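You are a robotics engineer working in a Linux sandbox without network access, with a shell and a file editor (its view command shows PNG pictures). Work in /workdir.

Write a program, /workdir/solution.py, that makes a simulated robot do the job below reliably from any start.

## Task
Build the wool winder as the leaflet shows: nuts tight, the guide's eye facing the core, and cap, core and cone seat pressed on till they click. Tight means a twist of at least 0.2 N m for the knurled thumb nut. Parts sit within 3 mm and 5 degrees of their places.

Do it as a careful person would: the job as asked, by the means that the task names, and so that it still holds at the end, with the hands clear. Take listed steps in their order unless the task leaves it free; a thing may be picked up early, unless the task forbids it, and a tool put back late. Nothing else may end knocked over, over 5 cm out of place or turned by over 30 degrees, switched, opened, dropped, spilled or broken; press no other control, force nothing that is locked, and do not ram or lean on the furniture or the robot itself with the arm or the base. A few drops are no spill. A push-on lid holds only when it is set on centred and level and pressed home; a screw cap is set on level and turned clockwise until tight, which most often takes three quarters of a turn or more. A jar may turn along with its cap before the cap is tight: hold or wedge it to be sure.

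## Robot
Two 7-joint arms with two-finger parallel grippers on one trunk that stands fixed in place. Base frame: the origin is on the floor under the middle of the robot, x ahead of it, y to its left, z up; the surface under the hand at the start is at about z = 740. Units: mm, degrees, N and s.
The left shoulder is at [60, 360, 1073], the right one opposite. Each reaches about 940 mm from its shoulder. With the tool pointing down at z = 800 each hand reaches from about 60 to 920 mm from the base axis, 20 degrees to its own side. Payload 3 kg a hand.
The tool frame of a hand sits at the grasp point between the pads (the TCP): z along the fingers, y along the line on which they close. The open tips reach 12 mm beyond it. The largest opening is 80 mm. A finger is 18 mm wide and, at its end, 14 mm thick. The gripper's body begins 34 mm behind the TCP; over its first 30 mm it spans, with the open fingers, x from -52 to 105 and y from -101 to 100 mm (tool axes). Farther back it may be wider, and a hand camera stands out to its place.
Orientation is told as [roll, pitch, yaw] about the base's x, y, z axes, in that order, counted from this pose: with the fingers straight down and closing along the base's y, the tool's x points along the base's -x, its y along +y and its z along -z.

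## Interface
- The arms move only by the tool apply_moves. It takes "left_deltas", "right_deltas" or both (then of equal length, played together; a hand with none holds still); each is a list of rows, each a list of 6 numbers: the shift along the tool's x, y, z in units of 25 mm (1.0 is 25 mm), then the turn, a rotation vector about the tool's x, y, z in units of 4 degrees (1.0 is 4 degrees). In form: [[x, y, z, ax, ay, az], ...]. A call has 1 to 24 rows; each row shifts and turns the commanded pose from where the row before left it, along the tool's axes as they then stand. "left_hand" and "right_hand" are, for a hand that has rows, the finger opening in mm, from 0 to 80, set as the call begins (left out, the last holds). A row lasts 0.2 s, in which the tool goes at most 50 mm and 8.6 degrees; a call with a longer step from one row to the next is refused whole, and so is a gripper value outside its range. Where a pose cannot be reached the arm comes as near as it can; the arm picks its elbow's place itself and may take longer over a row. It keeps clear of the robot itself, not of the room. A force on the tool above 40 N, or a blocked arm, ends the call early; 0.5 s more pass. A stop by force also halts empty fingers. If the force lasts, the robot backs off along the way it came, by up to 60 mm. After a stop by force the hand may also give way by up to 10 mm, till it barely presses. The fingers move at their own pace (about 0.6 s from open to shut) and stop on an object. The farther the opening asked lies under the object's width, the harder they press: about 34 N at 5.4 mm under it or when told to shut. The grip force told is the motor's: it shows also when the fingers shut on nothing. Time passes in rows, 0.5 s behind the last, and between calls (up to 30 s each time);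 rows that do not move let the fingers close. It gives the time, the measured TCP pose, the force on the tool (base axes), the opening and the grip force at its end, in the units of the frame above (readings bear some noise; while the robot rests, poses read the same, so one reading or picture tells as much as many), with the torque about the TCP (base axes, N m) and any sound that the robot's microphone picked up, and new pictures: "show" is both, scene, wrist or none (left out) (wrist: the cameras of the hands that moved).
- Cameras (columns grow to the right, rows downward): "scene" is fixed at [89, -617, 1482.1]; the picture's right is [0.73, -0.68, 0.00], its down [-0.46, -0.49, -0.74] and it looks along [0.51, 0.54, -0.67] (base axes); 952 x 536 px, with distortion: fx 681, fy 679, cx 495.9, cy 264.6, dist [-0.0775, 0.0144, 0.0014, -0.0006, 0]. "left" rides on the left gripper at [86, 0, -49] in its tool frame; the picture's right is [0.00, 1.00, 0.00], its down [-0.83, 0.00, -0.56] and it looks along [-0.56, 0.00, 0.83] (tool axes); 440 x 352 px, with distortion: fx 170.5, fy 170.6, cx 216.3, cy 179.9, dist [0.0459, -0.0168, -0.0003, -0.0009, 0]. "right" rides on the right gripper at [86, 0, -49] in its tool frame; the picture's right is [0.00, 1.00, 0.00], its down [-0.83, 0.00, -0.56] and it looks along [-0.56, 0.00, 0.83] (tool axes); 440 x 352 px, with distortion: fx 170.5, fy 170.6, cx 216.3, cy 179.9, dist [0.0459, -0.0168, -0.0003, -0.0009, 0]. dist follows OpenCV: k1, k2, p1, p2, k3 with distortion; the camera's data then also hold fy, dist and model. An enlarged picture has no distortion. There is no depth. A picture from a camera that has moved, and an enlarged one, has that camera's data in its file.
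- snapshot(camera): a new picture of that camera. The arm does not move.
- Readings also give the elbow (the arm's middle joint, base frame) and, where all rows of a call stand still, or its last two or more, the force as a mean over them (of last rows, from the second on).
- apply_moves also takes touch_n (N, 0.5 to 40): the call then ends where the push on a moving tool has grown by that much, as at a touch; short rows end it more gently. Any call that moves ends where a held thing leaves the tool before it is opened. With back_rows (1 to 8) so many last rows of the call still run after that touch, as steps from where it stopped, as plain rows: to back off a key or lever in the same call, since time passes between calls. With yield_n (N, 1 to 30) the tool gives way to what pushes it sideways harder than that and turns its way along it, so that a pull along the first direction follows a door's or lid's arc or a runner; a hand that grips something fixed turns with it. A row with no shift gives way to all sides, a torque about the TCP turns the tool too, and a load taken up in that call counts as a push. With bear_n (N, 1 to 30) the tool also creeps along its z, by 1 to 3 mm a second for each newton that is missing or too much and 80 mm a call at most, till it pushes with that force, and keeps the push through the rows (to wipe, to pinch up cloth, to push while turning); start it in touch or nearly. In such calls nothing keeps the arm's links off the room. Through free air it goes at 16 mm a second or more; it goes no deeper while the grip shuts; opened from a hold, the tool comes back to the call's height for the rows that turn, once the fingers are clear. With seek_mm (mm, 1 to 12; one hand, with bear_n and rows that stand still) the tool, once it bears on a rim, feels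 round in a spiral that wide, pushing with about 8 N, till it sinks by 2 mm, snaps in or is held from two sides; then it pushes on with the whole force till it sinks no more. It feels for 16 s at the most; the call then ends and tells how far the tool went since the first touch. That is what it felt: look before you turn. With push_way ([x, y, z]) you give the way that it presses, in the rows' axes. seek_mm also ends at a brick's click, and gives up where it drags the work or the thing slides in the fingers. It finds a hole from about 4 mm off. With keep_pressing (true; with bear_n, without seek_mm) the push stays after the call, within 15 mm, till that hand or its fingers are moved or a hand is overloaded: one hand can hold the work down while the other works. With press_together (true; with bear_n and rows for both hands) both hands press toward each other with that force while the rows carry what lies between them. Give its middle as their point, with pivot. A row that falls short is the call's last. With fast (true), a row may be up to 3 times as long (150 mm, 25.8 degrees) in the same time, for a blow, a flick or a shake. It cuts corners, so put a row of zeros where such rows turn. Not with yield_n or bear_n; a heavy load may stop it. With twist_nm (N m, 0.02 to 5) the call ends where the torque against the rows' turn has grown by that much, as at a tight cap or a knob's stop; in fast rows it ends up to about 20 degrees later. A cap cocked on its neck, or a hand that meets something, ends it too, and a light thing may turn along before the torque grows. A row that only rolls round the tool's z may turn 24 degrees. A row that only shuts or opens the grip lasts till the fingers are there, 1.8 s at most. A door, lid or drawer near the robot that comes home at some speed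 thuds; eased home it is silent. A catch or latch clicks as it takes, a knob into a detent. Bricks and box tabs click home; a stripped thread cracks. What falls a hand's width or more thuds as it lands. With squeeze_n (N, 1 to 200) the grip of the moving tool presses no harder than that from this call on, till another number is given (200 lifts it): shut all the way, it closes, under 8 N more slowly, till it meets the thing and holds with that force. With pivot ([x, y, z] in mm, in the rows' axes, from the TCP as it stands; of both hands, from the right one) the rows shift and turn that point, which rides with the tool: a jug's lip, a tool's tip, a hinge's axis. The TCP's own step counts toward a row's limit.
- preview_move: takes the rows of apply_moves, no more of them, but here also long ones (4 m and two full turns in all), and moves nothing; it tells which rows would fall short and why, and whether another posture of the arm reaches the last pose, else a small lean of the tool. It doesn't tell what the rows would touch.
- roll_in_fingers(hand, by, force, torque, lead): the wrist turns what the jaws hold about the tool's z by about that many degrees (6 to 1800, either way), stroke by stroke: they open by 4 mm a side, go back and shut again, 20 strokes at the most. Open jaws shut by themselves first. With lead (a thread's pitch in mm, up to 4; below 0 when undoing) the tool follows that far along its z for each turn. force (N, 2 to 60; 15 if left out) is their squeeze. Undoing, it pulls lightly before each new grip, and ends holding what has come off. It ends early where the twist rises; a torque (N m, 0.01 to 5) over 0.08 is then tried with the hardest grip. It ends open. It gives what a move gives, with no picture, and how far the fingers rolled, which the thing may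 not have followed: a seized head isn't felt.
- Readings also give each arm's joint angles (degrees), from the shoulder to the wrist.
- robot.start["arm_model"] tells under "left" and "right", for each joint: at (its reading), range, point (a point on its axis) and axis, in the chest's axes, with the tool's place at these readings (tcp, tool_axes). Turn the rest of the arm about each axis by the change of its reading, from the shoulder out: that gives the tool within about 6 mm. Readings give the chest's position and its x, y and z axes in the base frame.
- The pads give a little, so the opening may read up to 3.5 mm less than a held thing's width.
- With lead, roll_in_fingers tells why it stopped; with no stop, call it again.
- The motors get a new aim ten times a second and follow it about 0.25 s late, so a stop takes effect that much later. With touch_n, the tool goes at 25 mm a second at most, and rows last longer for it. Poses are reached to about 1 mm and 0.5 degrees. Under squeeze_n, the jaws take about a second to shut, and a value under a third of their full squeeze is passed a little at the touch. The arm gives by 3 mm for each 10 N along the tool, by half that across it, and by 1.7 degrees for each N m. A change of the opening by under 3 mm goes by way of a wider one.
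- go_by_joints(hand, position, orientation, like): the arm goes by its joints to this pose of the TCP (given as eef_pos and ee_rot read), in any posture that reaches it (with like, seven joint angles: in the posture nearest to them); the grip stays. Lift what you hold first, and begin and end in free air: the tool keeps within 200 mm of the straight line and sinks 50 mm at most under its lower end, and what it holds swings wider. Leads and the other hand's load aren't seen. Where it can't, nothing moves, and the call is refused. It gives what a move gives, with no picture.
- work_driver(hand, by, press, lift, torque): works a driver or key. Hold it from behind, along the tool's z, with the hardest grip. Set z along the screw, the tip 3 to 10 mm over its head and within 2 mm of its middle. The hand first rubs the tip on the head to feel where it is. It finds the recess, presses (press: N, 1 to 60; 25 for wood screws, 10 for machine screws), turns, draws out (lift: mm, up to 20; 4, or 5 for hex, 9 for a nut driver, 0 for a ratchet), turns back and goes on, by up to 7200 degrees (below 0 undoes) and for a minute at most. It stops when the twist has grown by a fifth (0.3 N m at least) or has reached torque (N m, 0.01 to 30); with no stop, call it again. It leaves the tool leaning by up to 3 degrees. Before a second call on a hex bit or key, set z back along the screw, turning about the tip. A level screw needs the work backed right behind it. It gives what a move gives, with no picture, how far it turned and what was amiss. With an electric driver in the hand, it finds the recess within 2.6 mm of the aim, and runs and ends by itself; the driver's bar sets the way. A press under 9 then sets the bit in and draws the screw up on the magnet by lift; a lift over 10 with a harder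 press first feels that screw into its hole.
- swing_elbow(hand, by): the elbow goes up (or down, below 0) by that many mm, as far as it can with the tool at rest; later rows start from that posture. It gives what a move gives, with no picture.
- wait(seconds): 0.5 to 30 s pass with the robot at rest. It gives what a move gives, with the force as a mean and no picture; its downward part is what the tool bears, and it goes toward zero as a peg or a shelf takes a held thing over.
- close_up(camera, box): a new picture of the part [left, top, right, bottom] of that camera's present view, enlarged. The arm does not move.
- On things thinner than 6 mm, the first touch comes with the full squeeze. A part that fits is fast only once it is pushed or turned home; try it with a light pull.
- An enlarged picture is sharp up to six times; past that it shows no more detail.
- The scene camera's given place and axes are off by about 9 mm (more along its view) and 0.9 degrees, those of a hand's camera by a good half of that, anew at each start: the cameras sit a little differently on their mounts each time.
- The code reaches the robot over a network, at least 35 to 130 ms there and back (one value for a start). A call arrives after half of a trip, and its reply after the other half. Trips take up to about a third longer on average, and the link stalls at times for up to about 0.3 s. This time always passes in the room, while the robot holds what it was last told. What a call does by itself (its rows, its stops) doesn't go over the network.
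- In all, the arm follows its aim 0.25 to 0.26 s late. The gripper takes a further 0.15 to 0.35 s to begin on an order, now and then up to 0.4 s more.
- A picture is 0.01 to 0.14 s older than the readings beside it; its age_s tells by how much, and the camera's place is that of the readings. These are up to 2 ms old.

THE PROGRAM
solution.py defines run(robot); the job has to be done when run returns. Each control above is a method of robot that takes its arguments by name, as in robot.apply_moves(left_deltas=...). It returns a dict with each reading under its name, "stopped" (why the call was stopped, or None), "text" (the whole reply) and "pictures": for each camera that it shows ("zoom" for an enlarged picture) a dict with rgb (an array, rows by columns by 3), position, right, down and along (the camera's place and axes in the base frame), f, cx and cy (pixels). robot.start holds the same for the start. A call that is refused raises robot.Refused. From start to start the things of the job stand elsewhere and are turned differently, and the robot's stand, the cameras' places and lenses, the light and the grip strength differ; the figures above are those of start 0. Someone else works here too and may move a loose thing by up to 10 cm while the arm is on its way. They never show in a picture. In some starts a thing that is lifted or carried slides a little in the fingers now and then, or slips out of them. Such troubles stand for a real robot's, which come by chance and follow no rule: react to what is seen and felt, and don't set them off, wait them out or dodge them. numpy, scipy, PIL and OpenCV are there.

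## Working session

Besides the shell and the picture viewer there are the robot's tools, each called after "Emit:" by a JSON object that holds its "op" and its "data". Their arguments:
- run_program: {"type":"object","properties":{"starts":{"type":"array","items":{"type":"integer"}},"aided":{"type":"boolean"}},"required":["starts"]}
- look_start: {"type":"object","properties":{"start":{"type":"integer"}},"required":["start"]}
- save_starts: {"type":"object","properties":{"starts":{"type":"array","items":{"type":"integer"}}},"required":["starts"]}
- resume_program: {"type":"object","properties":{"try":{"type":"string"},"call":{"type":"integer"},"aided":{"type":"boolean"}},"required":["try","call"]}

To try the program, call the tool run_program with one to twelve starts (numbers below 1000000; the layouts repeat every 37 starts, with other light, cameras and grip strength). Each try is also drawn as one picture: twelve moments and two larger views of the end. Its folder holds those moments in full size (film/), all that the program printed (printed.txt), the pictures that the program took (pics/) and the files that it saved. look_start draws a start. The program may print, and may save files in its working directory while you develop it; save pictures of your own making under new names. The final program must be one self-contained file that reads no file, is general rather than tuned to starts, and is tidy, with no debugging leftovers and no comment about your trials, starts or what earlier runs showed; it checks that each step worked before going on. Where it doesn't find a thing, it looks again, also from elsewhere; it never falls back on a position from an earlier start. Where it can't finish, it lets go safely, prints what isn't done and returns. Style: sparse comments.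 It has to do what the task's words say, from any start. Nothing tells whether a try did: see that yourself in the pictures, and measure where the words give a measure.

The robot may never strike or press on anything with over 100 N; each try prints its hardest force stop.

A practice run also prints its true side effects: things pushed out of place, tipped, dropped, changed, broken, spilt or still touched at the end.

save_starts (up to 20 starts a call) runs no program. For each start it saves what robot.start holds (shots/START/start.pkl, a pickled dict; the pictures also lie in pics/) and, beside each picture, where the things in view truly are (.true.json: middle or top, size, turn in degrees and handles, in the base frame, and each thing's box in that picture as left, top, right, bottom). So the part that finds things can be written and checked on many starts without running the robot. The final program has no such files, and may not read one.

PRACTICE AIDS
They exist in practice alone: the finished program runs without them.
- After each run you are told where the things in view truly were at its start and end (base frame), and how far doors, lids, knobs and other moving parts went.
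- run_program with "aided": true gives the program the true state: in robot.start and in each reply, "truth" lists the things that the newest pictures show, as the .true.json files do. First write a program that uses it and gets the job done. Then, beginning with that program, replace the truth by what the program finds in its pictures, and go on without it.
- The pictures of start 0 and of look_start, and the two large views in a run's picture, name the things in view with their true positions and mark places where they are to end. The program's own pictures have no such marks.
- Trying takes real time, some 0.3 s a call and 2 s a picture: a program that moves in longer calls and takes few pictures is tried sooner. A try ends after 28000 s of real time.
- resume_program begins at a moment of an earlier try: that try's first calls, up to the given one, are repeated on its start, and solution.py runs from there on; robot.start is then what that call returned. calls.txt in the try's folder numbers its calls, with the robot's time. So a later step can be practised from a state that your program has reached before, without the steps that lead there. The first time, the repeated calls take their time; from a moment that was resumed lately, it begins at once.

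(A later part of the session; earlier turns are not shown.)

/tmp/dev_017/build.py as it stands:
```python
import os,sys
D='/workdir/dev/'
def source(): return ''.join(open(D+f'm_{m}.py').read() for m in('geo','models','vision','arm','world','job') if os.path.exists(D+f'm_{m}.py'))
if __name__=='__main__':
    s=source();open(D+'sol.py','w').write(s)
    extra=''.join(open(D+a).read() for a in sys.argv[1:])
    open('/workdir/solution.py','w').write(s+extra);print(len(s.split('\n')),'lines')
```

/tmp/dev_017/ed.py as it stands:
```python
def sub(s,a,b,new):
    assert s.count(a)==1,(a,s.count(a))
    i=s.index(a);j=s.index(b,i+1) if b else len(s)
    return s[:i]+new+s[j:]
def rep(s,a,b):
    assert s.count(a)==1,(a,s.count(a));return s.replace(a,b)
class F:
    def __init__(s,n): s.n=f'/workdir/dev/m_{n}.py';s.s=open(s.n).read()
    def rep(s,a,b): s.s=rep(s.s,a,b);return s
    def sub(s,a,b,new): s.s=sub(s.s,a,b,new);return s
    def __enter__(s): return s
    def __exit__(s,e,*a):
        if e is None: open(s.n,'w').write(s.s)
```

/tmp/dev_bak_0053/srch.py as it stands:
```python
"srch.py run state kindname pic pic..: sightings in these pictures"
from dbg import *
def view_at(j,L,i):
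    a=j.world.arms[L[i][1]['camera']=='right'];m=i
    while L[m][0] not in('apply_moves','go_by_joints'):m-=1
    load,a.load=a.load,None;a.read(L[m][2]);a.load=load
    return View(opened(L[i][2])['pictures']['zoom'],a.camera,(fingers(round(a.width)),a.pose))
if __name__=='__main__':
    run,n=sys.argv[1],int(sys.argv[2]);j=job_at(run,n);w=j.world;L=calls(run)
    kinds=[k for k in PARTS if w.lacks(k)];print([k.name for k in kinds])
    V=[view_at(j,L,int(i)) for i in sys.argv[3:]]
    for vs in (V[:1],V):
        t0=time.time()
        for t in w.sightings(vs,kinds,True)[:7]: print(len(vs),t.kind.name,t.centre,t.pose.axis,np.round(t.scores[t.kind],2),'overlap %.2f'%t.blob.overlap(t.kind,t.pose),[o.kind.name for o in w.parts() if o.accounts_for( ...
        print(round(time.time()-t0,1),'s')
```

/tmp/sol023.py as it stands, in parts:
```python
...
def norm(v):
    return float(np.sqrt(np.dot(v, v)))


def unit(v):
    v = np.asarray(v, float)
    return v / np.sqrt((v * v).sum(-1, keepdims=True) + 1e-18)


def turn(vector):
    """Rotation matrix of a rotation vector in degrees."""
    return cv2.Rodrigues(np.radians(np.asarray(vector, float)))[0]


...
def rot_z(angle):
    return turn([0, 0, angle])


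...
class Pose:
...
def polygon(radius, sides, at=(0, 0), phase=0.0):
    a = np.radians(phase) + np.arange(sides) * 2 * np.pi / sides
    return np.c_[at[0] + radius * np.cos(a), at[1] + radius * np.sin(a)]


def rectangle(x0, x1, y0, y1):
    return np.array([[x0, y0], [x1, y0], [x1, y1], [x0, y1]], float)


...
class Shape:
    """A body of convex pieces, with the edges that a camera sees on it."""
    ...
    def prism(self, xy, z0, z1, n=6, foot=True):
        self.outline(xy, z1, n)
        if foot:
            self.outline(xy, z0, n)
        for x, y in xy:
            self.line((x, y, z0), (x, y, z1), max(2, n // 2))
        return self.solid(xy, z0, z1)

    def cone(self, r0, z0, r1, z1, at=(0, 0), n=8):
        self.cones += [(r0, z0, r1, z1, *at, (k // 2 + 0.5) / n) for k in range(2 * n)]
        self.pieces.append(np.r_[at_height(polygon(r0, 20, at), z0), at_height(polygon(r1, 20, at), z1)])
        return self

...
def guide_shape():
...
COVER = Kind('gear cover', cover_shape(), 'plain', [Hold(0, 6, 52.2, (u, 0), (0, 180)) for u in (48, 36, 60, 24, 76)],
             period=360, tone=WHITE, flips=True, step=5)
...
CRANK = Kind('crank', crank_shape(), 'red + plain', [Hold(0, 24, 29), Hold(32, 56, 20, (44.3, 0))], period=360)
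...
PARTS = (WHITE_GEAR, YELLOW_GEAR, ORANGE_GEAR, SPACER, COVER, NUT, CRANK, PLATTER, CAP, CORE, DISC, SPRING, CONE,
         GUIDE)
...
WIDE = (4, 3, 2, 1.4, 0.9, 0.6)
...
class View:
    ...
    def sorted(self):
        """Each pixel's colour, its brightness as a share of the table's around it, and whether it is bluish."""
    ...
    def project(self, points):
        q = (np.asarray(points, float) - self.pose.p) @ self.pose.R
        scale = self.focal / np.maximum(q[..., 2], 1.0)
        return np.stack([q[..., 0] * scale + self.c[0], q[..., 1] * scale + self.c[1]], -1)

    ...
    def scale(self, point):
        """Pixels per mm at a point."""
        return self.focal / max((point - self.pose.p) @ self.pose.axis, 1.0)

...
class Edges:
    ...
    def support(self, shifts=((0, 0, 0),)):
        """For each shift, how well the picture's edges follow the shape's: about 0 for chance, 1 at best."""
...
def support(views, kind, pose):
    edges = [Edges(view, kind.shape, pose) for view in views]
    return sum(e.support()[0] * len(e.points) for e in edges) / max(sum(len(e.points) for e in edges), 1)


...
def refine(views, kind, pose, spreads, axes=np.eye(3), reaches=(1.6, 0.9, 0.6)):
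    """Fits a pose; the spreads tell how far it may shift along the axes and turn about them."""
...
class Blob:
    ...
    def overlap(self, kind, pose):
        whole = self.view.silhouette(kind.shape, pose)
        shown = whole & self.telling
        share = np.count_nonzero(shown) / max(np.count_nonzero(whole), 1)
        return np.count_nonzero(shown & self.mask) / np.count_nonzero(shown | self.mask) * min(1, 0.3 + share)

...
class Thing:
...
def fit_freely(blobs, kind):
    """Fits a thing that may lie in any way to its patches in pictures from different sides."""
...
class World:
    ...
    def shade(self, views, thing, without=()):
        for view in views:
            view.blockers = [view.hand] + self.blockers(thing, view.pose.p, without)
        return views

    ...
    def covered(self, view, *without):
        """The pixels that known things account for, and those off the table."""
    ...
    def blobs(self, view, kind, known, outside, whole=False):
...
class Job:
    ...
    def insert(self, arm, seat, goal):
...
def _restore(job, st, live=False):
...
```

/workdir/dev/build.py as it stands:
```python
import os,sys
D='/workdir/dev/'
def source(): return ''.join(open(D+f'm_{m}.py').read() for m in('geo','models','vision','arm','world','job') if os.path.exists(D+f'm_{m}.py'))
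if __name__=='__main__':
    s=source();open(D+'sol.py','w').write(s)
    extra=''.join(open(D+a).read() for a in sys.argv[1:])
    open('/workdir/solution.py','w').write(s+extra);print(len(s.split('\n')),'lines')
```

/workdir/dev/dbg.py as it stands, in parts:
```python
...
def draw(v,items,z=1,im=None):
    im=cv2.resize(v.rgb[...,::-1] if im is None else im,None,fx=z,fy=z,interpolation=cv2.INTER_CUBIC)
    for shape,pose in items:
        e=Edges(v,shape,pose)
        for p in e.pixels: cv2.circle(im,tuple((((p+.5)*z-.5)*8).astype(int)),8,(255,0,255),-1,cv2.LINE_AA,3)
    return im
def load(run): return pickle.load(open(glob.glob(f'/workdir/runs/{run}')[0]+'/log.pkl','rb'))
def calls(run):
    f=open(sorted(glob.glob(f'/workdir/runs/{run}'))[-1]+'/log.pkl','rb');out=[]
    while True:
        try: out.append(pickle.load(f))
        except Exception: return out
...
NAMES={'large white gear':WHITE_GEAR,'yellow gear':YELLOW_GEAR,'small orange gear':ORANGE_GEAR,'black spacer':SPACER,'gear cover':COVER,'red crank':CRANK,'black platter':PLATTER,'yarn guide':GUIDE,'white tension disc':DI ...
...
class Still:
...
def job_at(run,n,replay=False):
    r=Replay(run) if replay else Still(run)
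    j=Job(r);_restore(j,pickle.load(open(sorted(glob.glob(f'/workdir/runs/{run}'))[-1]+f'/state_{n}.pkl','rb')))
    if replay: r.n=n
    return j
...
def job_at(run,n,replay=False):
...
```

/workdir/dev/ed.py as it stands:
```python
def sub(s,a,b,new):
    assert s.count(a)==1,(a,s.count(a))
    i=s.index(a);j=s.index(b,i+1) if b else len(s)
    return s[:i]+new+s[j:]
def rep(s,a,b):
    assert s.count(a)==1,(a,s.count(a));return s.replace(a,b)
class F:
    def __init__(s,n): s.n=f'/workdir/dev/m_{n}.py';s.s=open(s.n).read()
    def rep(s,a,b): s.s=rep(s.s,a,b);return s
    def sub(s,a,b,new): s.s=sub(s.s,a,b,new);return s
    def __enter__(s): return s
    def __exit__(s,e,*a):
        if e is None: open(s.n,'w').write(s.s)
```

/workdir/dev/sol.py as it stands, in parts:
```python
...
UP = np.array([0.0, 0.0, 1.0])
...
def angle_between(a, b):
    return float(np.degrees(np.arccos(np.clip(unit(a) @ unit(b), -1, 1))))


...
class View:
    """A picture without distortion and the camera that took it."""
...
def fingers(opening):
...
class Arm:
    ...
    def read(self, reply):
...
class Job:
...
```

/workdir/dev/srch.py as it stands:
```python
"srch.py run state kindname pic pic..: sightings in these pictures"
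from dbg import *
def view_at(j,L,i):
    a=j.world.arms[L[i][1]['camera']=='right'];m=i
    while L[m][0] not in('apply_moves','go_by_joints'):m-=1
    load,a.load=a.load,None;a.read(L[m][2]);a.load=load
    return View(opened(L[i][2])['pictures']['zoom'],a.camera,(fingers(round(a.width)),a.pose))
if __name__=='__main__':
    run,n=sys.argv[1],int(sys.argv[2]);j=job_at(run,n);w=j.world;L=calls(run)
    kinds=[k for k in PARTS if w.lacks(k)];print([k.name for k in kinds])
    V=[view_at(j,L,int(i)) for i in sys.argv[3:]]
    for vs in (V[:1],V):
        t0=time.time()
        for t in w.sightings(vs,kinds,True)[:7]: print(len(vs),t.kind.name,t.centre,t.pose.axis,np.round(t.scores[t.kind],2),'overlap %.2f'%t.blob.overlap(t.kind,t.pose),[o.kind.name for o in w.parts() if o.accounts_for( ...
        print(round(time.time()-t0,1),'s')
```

View /tmp/a.png

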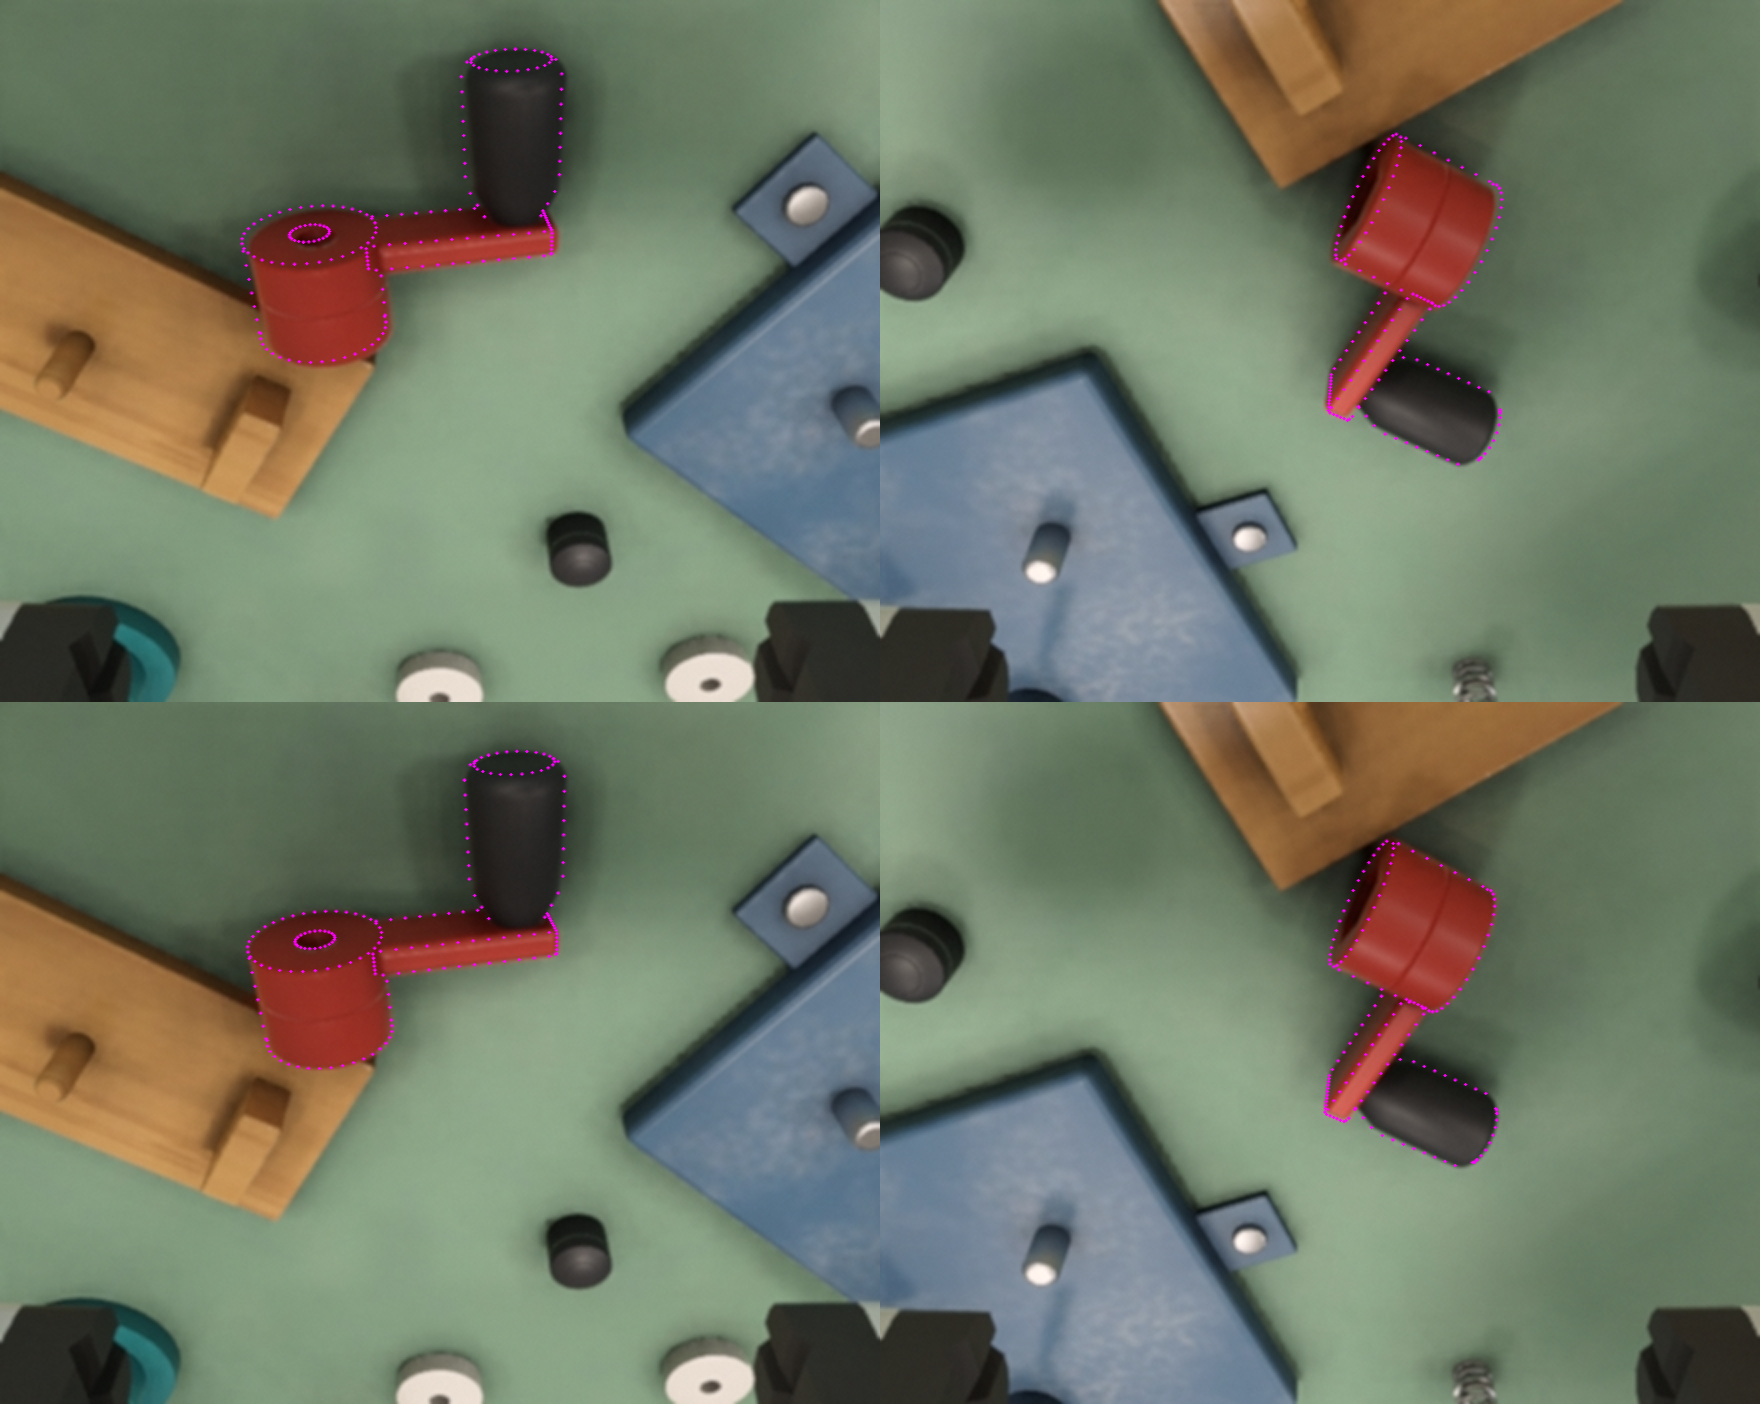

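```bash
cd /workdir/dev; export OMP_NUM_THREADS=1 OPENBLAS_NUM_THREADS=1; cat > c3.py <<'E'
from srch import *
run='023_start45';j=job_at(run,35);w=j.world;L=calls(run)
idx=[i for i in range(28,36) if L[i][0]=='close_up'][-2:];print(idx)
V=[view_at(j,L,i) for i in idx];del L
w.things=[t for t in w.things if t.kind not in PARTS or t.kind.colours[0]!='plain' or t.kind is COVER]
thing=Thing(CRANK,Pose([702,-197,753]-CRANK.middle));w.things.append(thing);kind=CRANK;blobs=[]
for view in V:
    for whole in (False,True):
        patches = [(norm(blob.centre - view.project(thing.centre)) / view.scale(thing.centre), blob) for blob in w.blobs(view, kind, *w.covered(view, thing), whole)]
        blobs += [blob for off, blob in sorted(patches, key=by_first)[:1] if off < kind.radius + 15]
w.shade(V,thing)
fit,pose=fit_freely(blobs,kind);print(fit,pose(kind.middle),pose.axis)
ims=[draw(v,[(kind.shape,pose)]) for v in V]+[np.dstack([b.mask*255,b.telling*120,b.mask*0]).astype(np.uint8) for b in blobs]
while len(ims)%4: ims.append(ims[0]*0)
cv2.imwrite('/tmp/a.png',np.vstack([np.hstack(ims[i:i+4]) for i in range(0,len(ims),4)]))
E
python c3.py
```

```text
[33, 35]
0.2357017 [ 705.88 -199.3   756.57] [-0.78 -0.63 -0.03]
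```

View /tmp/a.png

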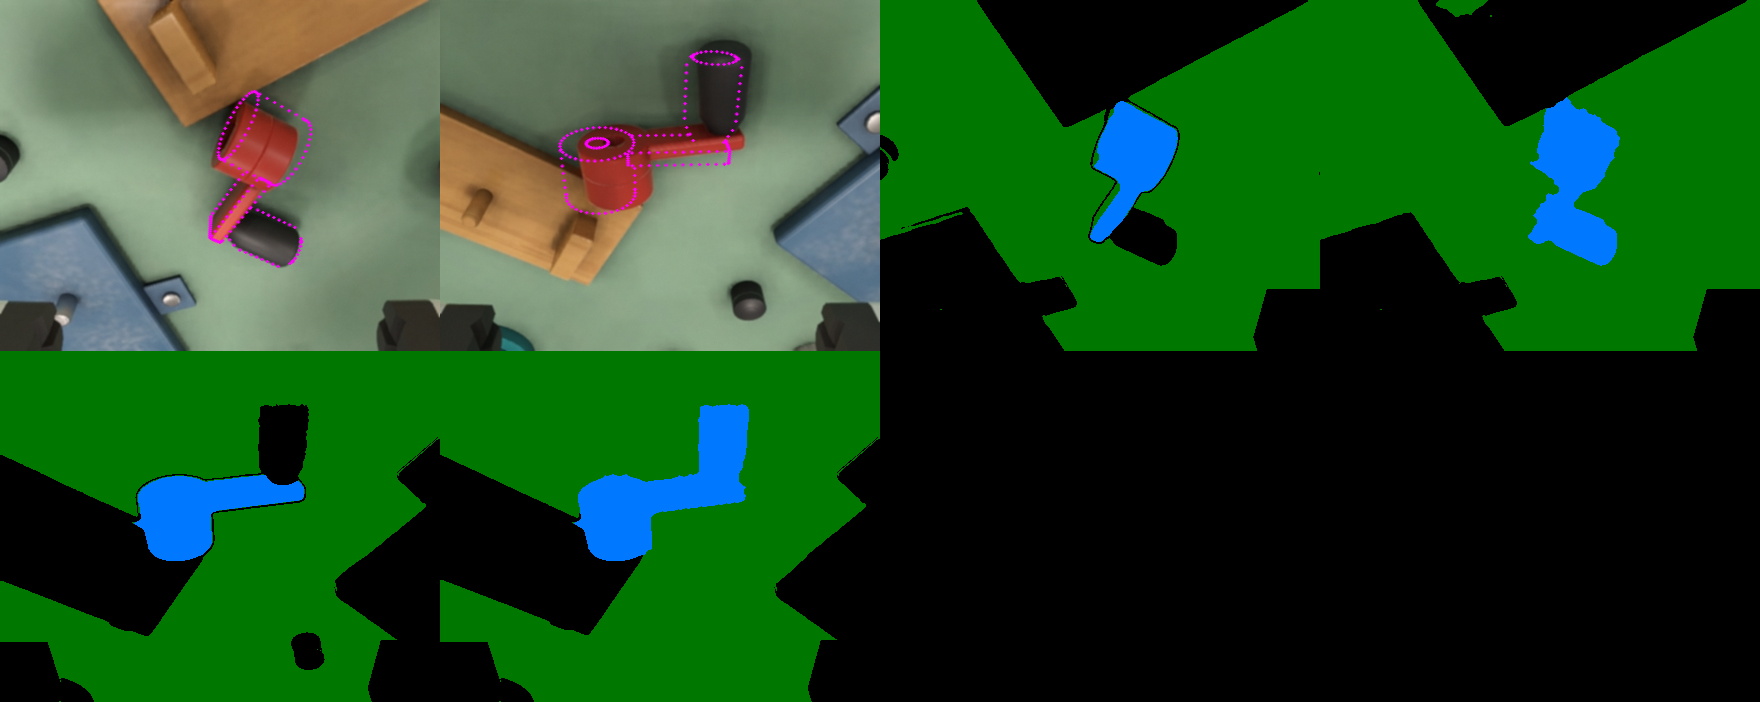

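```bash
cd /workdir/dev; export OMP_NUM_THREADS=1 OPENBLAS_NUM_THREADS=1; cat > mkstudy.py <<'E'
from srch import *
import re,os
out=pickle.load(open('studies.pkl','rb')) if os.path.exists('studies.pkl') else []
done={x['run'] for x in out}
K={k.name:k for k in PARTS}
for d in sorted(glob.glob('../runs/0[12]*')):
    run=os.path.basename(d)
    if run in done or run<'017' or not os.path.exists(d+'/log.pkl') or not os.path.exists(d+'/notes.txt'): continue
    st=[(int(m[1]),m[2],np.array(m[3].split(),float)) for m in re.finditer(r'\[(\d+) \d+s\] study (\(.*\)) \[([^\]]*)\] \[',open(d+'/notes.txt').read())]
    states=sorted(int(x.split('_')[-1][:-4]) for x in glob.glob(d+'/state_*'))
    if not st or not states: continue
    L=calls(run);seen={}
    for n,txt,c in st:
        pics=[i for i in range(max(n-7,1),n+1) if L[i][0]=='close_up'][-2:]
        T=[t for i in pics for t in L[i][2].get('truth') or [] if t['name'] in NAMES and NAMES[t['name']].name in txt and norm(c-t['centre'])<60]
        if not T or len(pics)<2: continue
        t=min(T,key=lambda t:norm(c-t['centre']));key=tuple(t['centre'])
        seen[key]=seen.get(key,0)+1
        if seen[key]>4: continue
        s=max([x for x in states if x<=n],default=states[0])
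        reads=[]
        for i in pics:
            m=i
            while L[m][0] not in('apply_moves','go_by_joints'):m-=1
            reads.append((L[i][1]['camera'],{k:v for k,v in L[m][2].items() if k not in('pictures','truth')},L[i][2]['pictures']['zoom']))
        out.append(dict(run=run,n=n,txt=txt,truth=t,state=pickle.load(open(f'{d}/state_{s}.pkl','rb')),reads=reads))
    print(run,len(out),flush=True);del L
pickle.dump(out,open('studies.pkl','wb'))
E
time python mkstudy.py | tail -1; cat > tstudy.py <<'E'
from dbg import *
import sol
S=pickle.load(open('studies.pkl','rb'));robot=Still('023_start51')
def setup(x):
    j=Job(robot);_restore(j,x['state']);w=j.world;t=x['truth'];kind=NAMES[t['name']];c=np.array(t['centre'])
    for a in w.arms:a.load=None
    w.things=[o for o in w.things if not(o.kind in PARTS and not o.seat and (norm(o.centre-c)<(45 if kind is CRANK else 15) or o.kind is kind and kind.count==1)) and not(o.kind is kind and kind.count==1)]
    V=[]
    for side,r,p in x['reads']:
        a=w.arms[side=='right'];a.read(r);V.append(View({**p,'rgb':cv2.imdecode(p['rgb'],1)},a.camera,(fingers(round(a.width)),a.pose)))
    thing=Thing(kind,Pose(c-kind.middle));w.things.append(thing);blobs=[]
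    for view in V:
        for whole in {False,bool(kind.trim)}:
            patches = [(norm(blob.centre - view.project(thing.centre)) / view.scale(thing.centre), blob) for blob in w.blobs(view, kind, *w.covered(view, thing), whole)]
            blobs += [blob for off, blob in sorted(patches, key=by_first)[:1] if off < kind.radius + 15]
    w.shade(V,thing);return kind,c,V,blobs
if __name__=='__main__':
  for i,x in enumerate(S):
    if len(sys.argv)>1 and not any(a in x['truth']['name'] for a in sys.argv[1:]):continue
    kind,c,V,blobs=setup(x)
    if len({b.view for b in blobs})<2: print(i,x['run'],x['n'],kind.name,'no blobs');continue
    t0=time.process_time();fit,pose=fit_freely(blobs,kind);tilt=angle_between(pose.axis,UP);e=norm(pose(kind.middle)-c)
    dt=min(abs(tilt-x['truth']['tilt']),abs(180-tilt-x['truth']['tilt']) if kind.flips else 999)
    print(i,x['run'],x['n'],kind.name,'tilt',x['truth']['tilt'],'fit %.2f err %.1f dtilt %.0f  %.1fs'%(fit/kind.clarity,e,dt,time.process_time()-t0),'BAD' if e>4.5 or dt>8 or fit<.4*kind.clarity else '',flush=True)
E
python tstudy.py > st_old.txt; grep -c . st_old.txt; grep -E "BAD|no blobs" st_old.txt
```

```text
023_start86 104
0
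real	0m7.622s
user	0m4.736s
sys	0m0.965s
Traceback (most recent call last):
  File "/workdir/dev/tstudy.py", line 20, in <module>
    kind,c,V,blobs=setup(x)
                   ~~~~~^^^
  File "/workdir/dev/tstudy.py", line 5, in setup
    j=Job(robot);_restore(j,x['state']);w=j.world;t=x['truth'];kind=NAMES[t['name']];c=np.array(t['centre'])
                 ^^^^^^^^
NameError: name '_restore' is not defined
```

```bash
cd /workdir/dev; export OMP_NUM_THREADS=1 OPENBLAS_NUM_THREADS=1; sed -i 's/^import sol$/import sol\nfrom dbg import _restore/' tstudy.py; time python tstudy.py > st_old.txt; grep -c . st_old.txt; grep -E "BAD|no blobs" st_old.txt; cut -d' ' -f4 st_old.txt | sort | uniq -c
```

```text
104
6 018_start1 313 axle cap tilt 0 fit 0.68 err 2.5 dtilt 178  1.0s BAD
13 018_start2 312 thumb nut tilt 180 fit 0.35 err 5.7 dtilt 145  1.1s BAD
23 018_start5 119 spacer tilt 0 fit 0.23 err 5.4 dtilt 88  0.8s BAD
36 018_start5 734 yarn guide tilt 86 fit 0.25 err 6.3 dtilt 8  5.4s BAD
40 019_start10 428 thumb nut tilt 0 fit 0.49 err 6.3 dtilt 5  1.1s BAD
47 019_start49 376 tension spring tilt 0 fit 0.73 err 1.5 dtilt 9  0.9s BAD
50 019_start8 35 crank tilt 88 fit 0.20 err 11.6 dtilt 49  5.8s BAD
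57 021_start8 35 crank tilt 88 fit 0.21 err 6.7 dtilt 5  5.8s BAD
78 023_start40 639 yarn guide tilt 96 fit 0.40 err 51.7 dtilt 11  4.5s BAD
79 023_start40 668 yarn guide tilt 96 fit 0.25 err 52.5 dtilt 4  4.4s BAD
80 023_start40 690 yarn guide tilt 96 fit 0.36 err 52.0 dtilt 11  4.5s BAD
81 023_start40 713 yarn guide tilt 96 fit 0.30 err 51.7 dtilt 6  4.5s BAD
87 023_start45 35 crank tilt 88 fit 0.24 err 5.8 dtilt 4  5.8s BAD
98 023_start52 651 yarn guide tilt 86 fit 0.10 err 27.1 dtilt 12  5.4s BAD
99 023_start52 745 yarn guide tilt 86 fit 0.38 err 2.4 dtilt 7  6.6s BAD
100 023_start52 769 yarn guide tilt 86 fit 0.31 err 3.3 dtilt 5  6.0s BAD
101 023_start52 793 yarn guide tilt 86 fit 0.35 err 2.6 dtilt 5  6.6s BAD
      6 axle
      4 core
     59 crank
      4 orange
      1 platter
      8 spacer
      5 tension
      7 thumb
     10 yarn
real	8m1.826s
user	7m58.275s
sys	0m3.148s
```

```bash
cd /workdir/dev; export OMP_NUM_THREADS=1 OPENBLAS_NUM_THREADS=1; cat > e2.py <<'E'
from ed import F
with F('geo') as f:
    f.rep("self.points, self.tangents, self.cones, self.pieces = [], [], [], []","self.points, self.tangents, self.cones, self.pieces = [], [], [], []\n        self.wire = None")
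    f.rep("""    @functools.cached_property
    def fixed_edges(self):""","""    def hoop(self, radius, thickness, z, n=12):
        \"\"\"An upright ring of round wire.\"\"\"
        spokes, section = np.insert(polygon(1, 2 * n), 1, 0, 1), polygon(0.45 * thickness, 6)
        self.wire = UP * z + radius * spokes, np.cross(spokes, [0, 1, 0]), thickness / 2
        cuts = [UP * z + np.outer(radius + section[:, 0], spoke) + np.outer(section[:, 1], [0, 1, 0])
                for spoke in spokes[::2]]
        self.pieces += [np.r_[cuts[k - 1], cuts[k]] for k in range(n)]
        return self

    @functools.cached_property
    def fixed_edges(self):""")
    f.rep("""        return np.r_[self.fixed_edges[0], low + share[:, None] * along], np.r_[self.fixed_edges[1], tangents]
""","""        edges = [self.fixed_edges, (low + share[:, None] * along, tangents)]
        if self.wire:
            middle, tangents, r = self.wire
            edges += [(middle + side * unit(np.cross(tangents, eye - middle)), tangents) for side in (r, -r)]
        return tuple(map(np.vstack, zip(*edges)))
""")
with F('models') as f:
    f.sub("def guide_shape():","def fittings_shape","""def guide_shape():
    shape = Shape().prism(rectangle(-7.45, 7.45, -7.45, 7.45), 18.7, 47.3, 12).cone(2.4, 47.3, 2.4, 90, n=24)
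    return shape.prism(rectangle(-4.9, 4.9, -4.9, 4.9), 0, 18.7, 10).hoop(10.85, 5.4, 103.5)


""")
E
python e2.py; python build.py hook.py; cat > g4.py <<'E'
from tstudy import *
ims=[]
for i in (99,100,36,78):
    x=S[i];kind,c,V,blobs=setup(x);t=x['truth'];res=[]
    for a in range(0,360,6):
      for s in (0,90):
        R=rot_z(a)@turn([0,t['tilt'],0])@rot_z(s);p=Pose(c-R@kind.middle,R);res.append((np.mean([b.overlap(kind,p) for b in blobs]),p))
    res.sort(key=lambda r:-r[0]);fits=[]
    for o,p in res[:6]:
        q=refine(V,kind,p,(4,4,4,10,10,10),reaches=WIDE);fits.append((support(V,kind,q),q))
    f,q=max(fits,key=by_first);print(i,f,q(kind.middle)-c,q.axis,np.mean([b.overlap(kind,q) for b in blobs]))
    for v in V:
        im=draw(v,[(kind.shape,q)],2);px=v.project(q(kind.middle))*2;x0,y0=np.clip(px-[300,200],0,[280,304]).astype(int);ims.append(im[y0:y0+400,x0:x0+600])
cv2.imwrite('/tmp/a.png',np.vstack([np.hstack(ims[i:i+2]) for i in range(0,len(ims),2)]))
E
python g4.py
```

```text
2207 lines
99 0.6813246 [ 0.22 -0.64 -1.64] [0.87 0.5  0.07] 0.7266704153207879
100 0.5953476 [ 0.42 -0.49 -1.38] [0.87 0.49 0.07] 0.7243803815970239
36 0.58490765 [ 0.07  0.07 -0.76] [ 1.   -0.02  0.07] 0.2767283085232026
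78 0.6742568 [ 0.87 -0.96  0.05] [-0.04  0.99 -0.11] 0.5542373725575518
```

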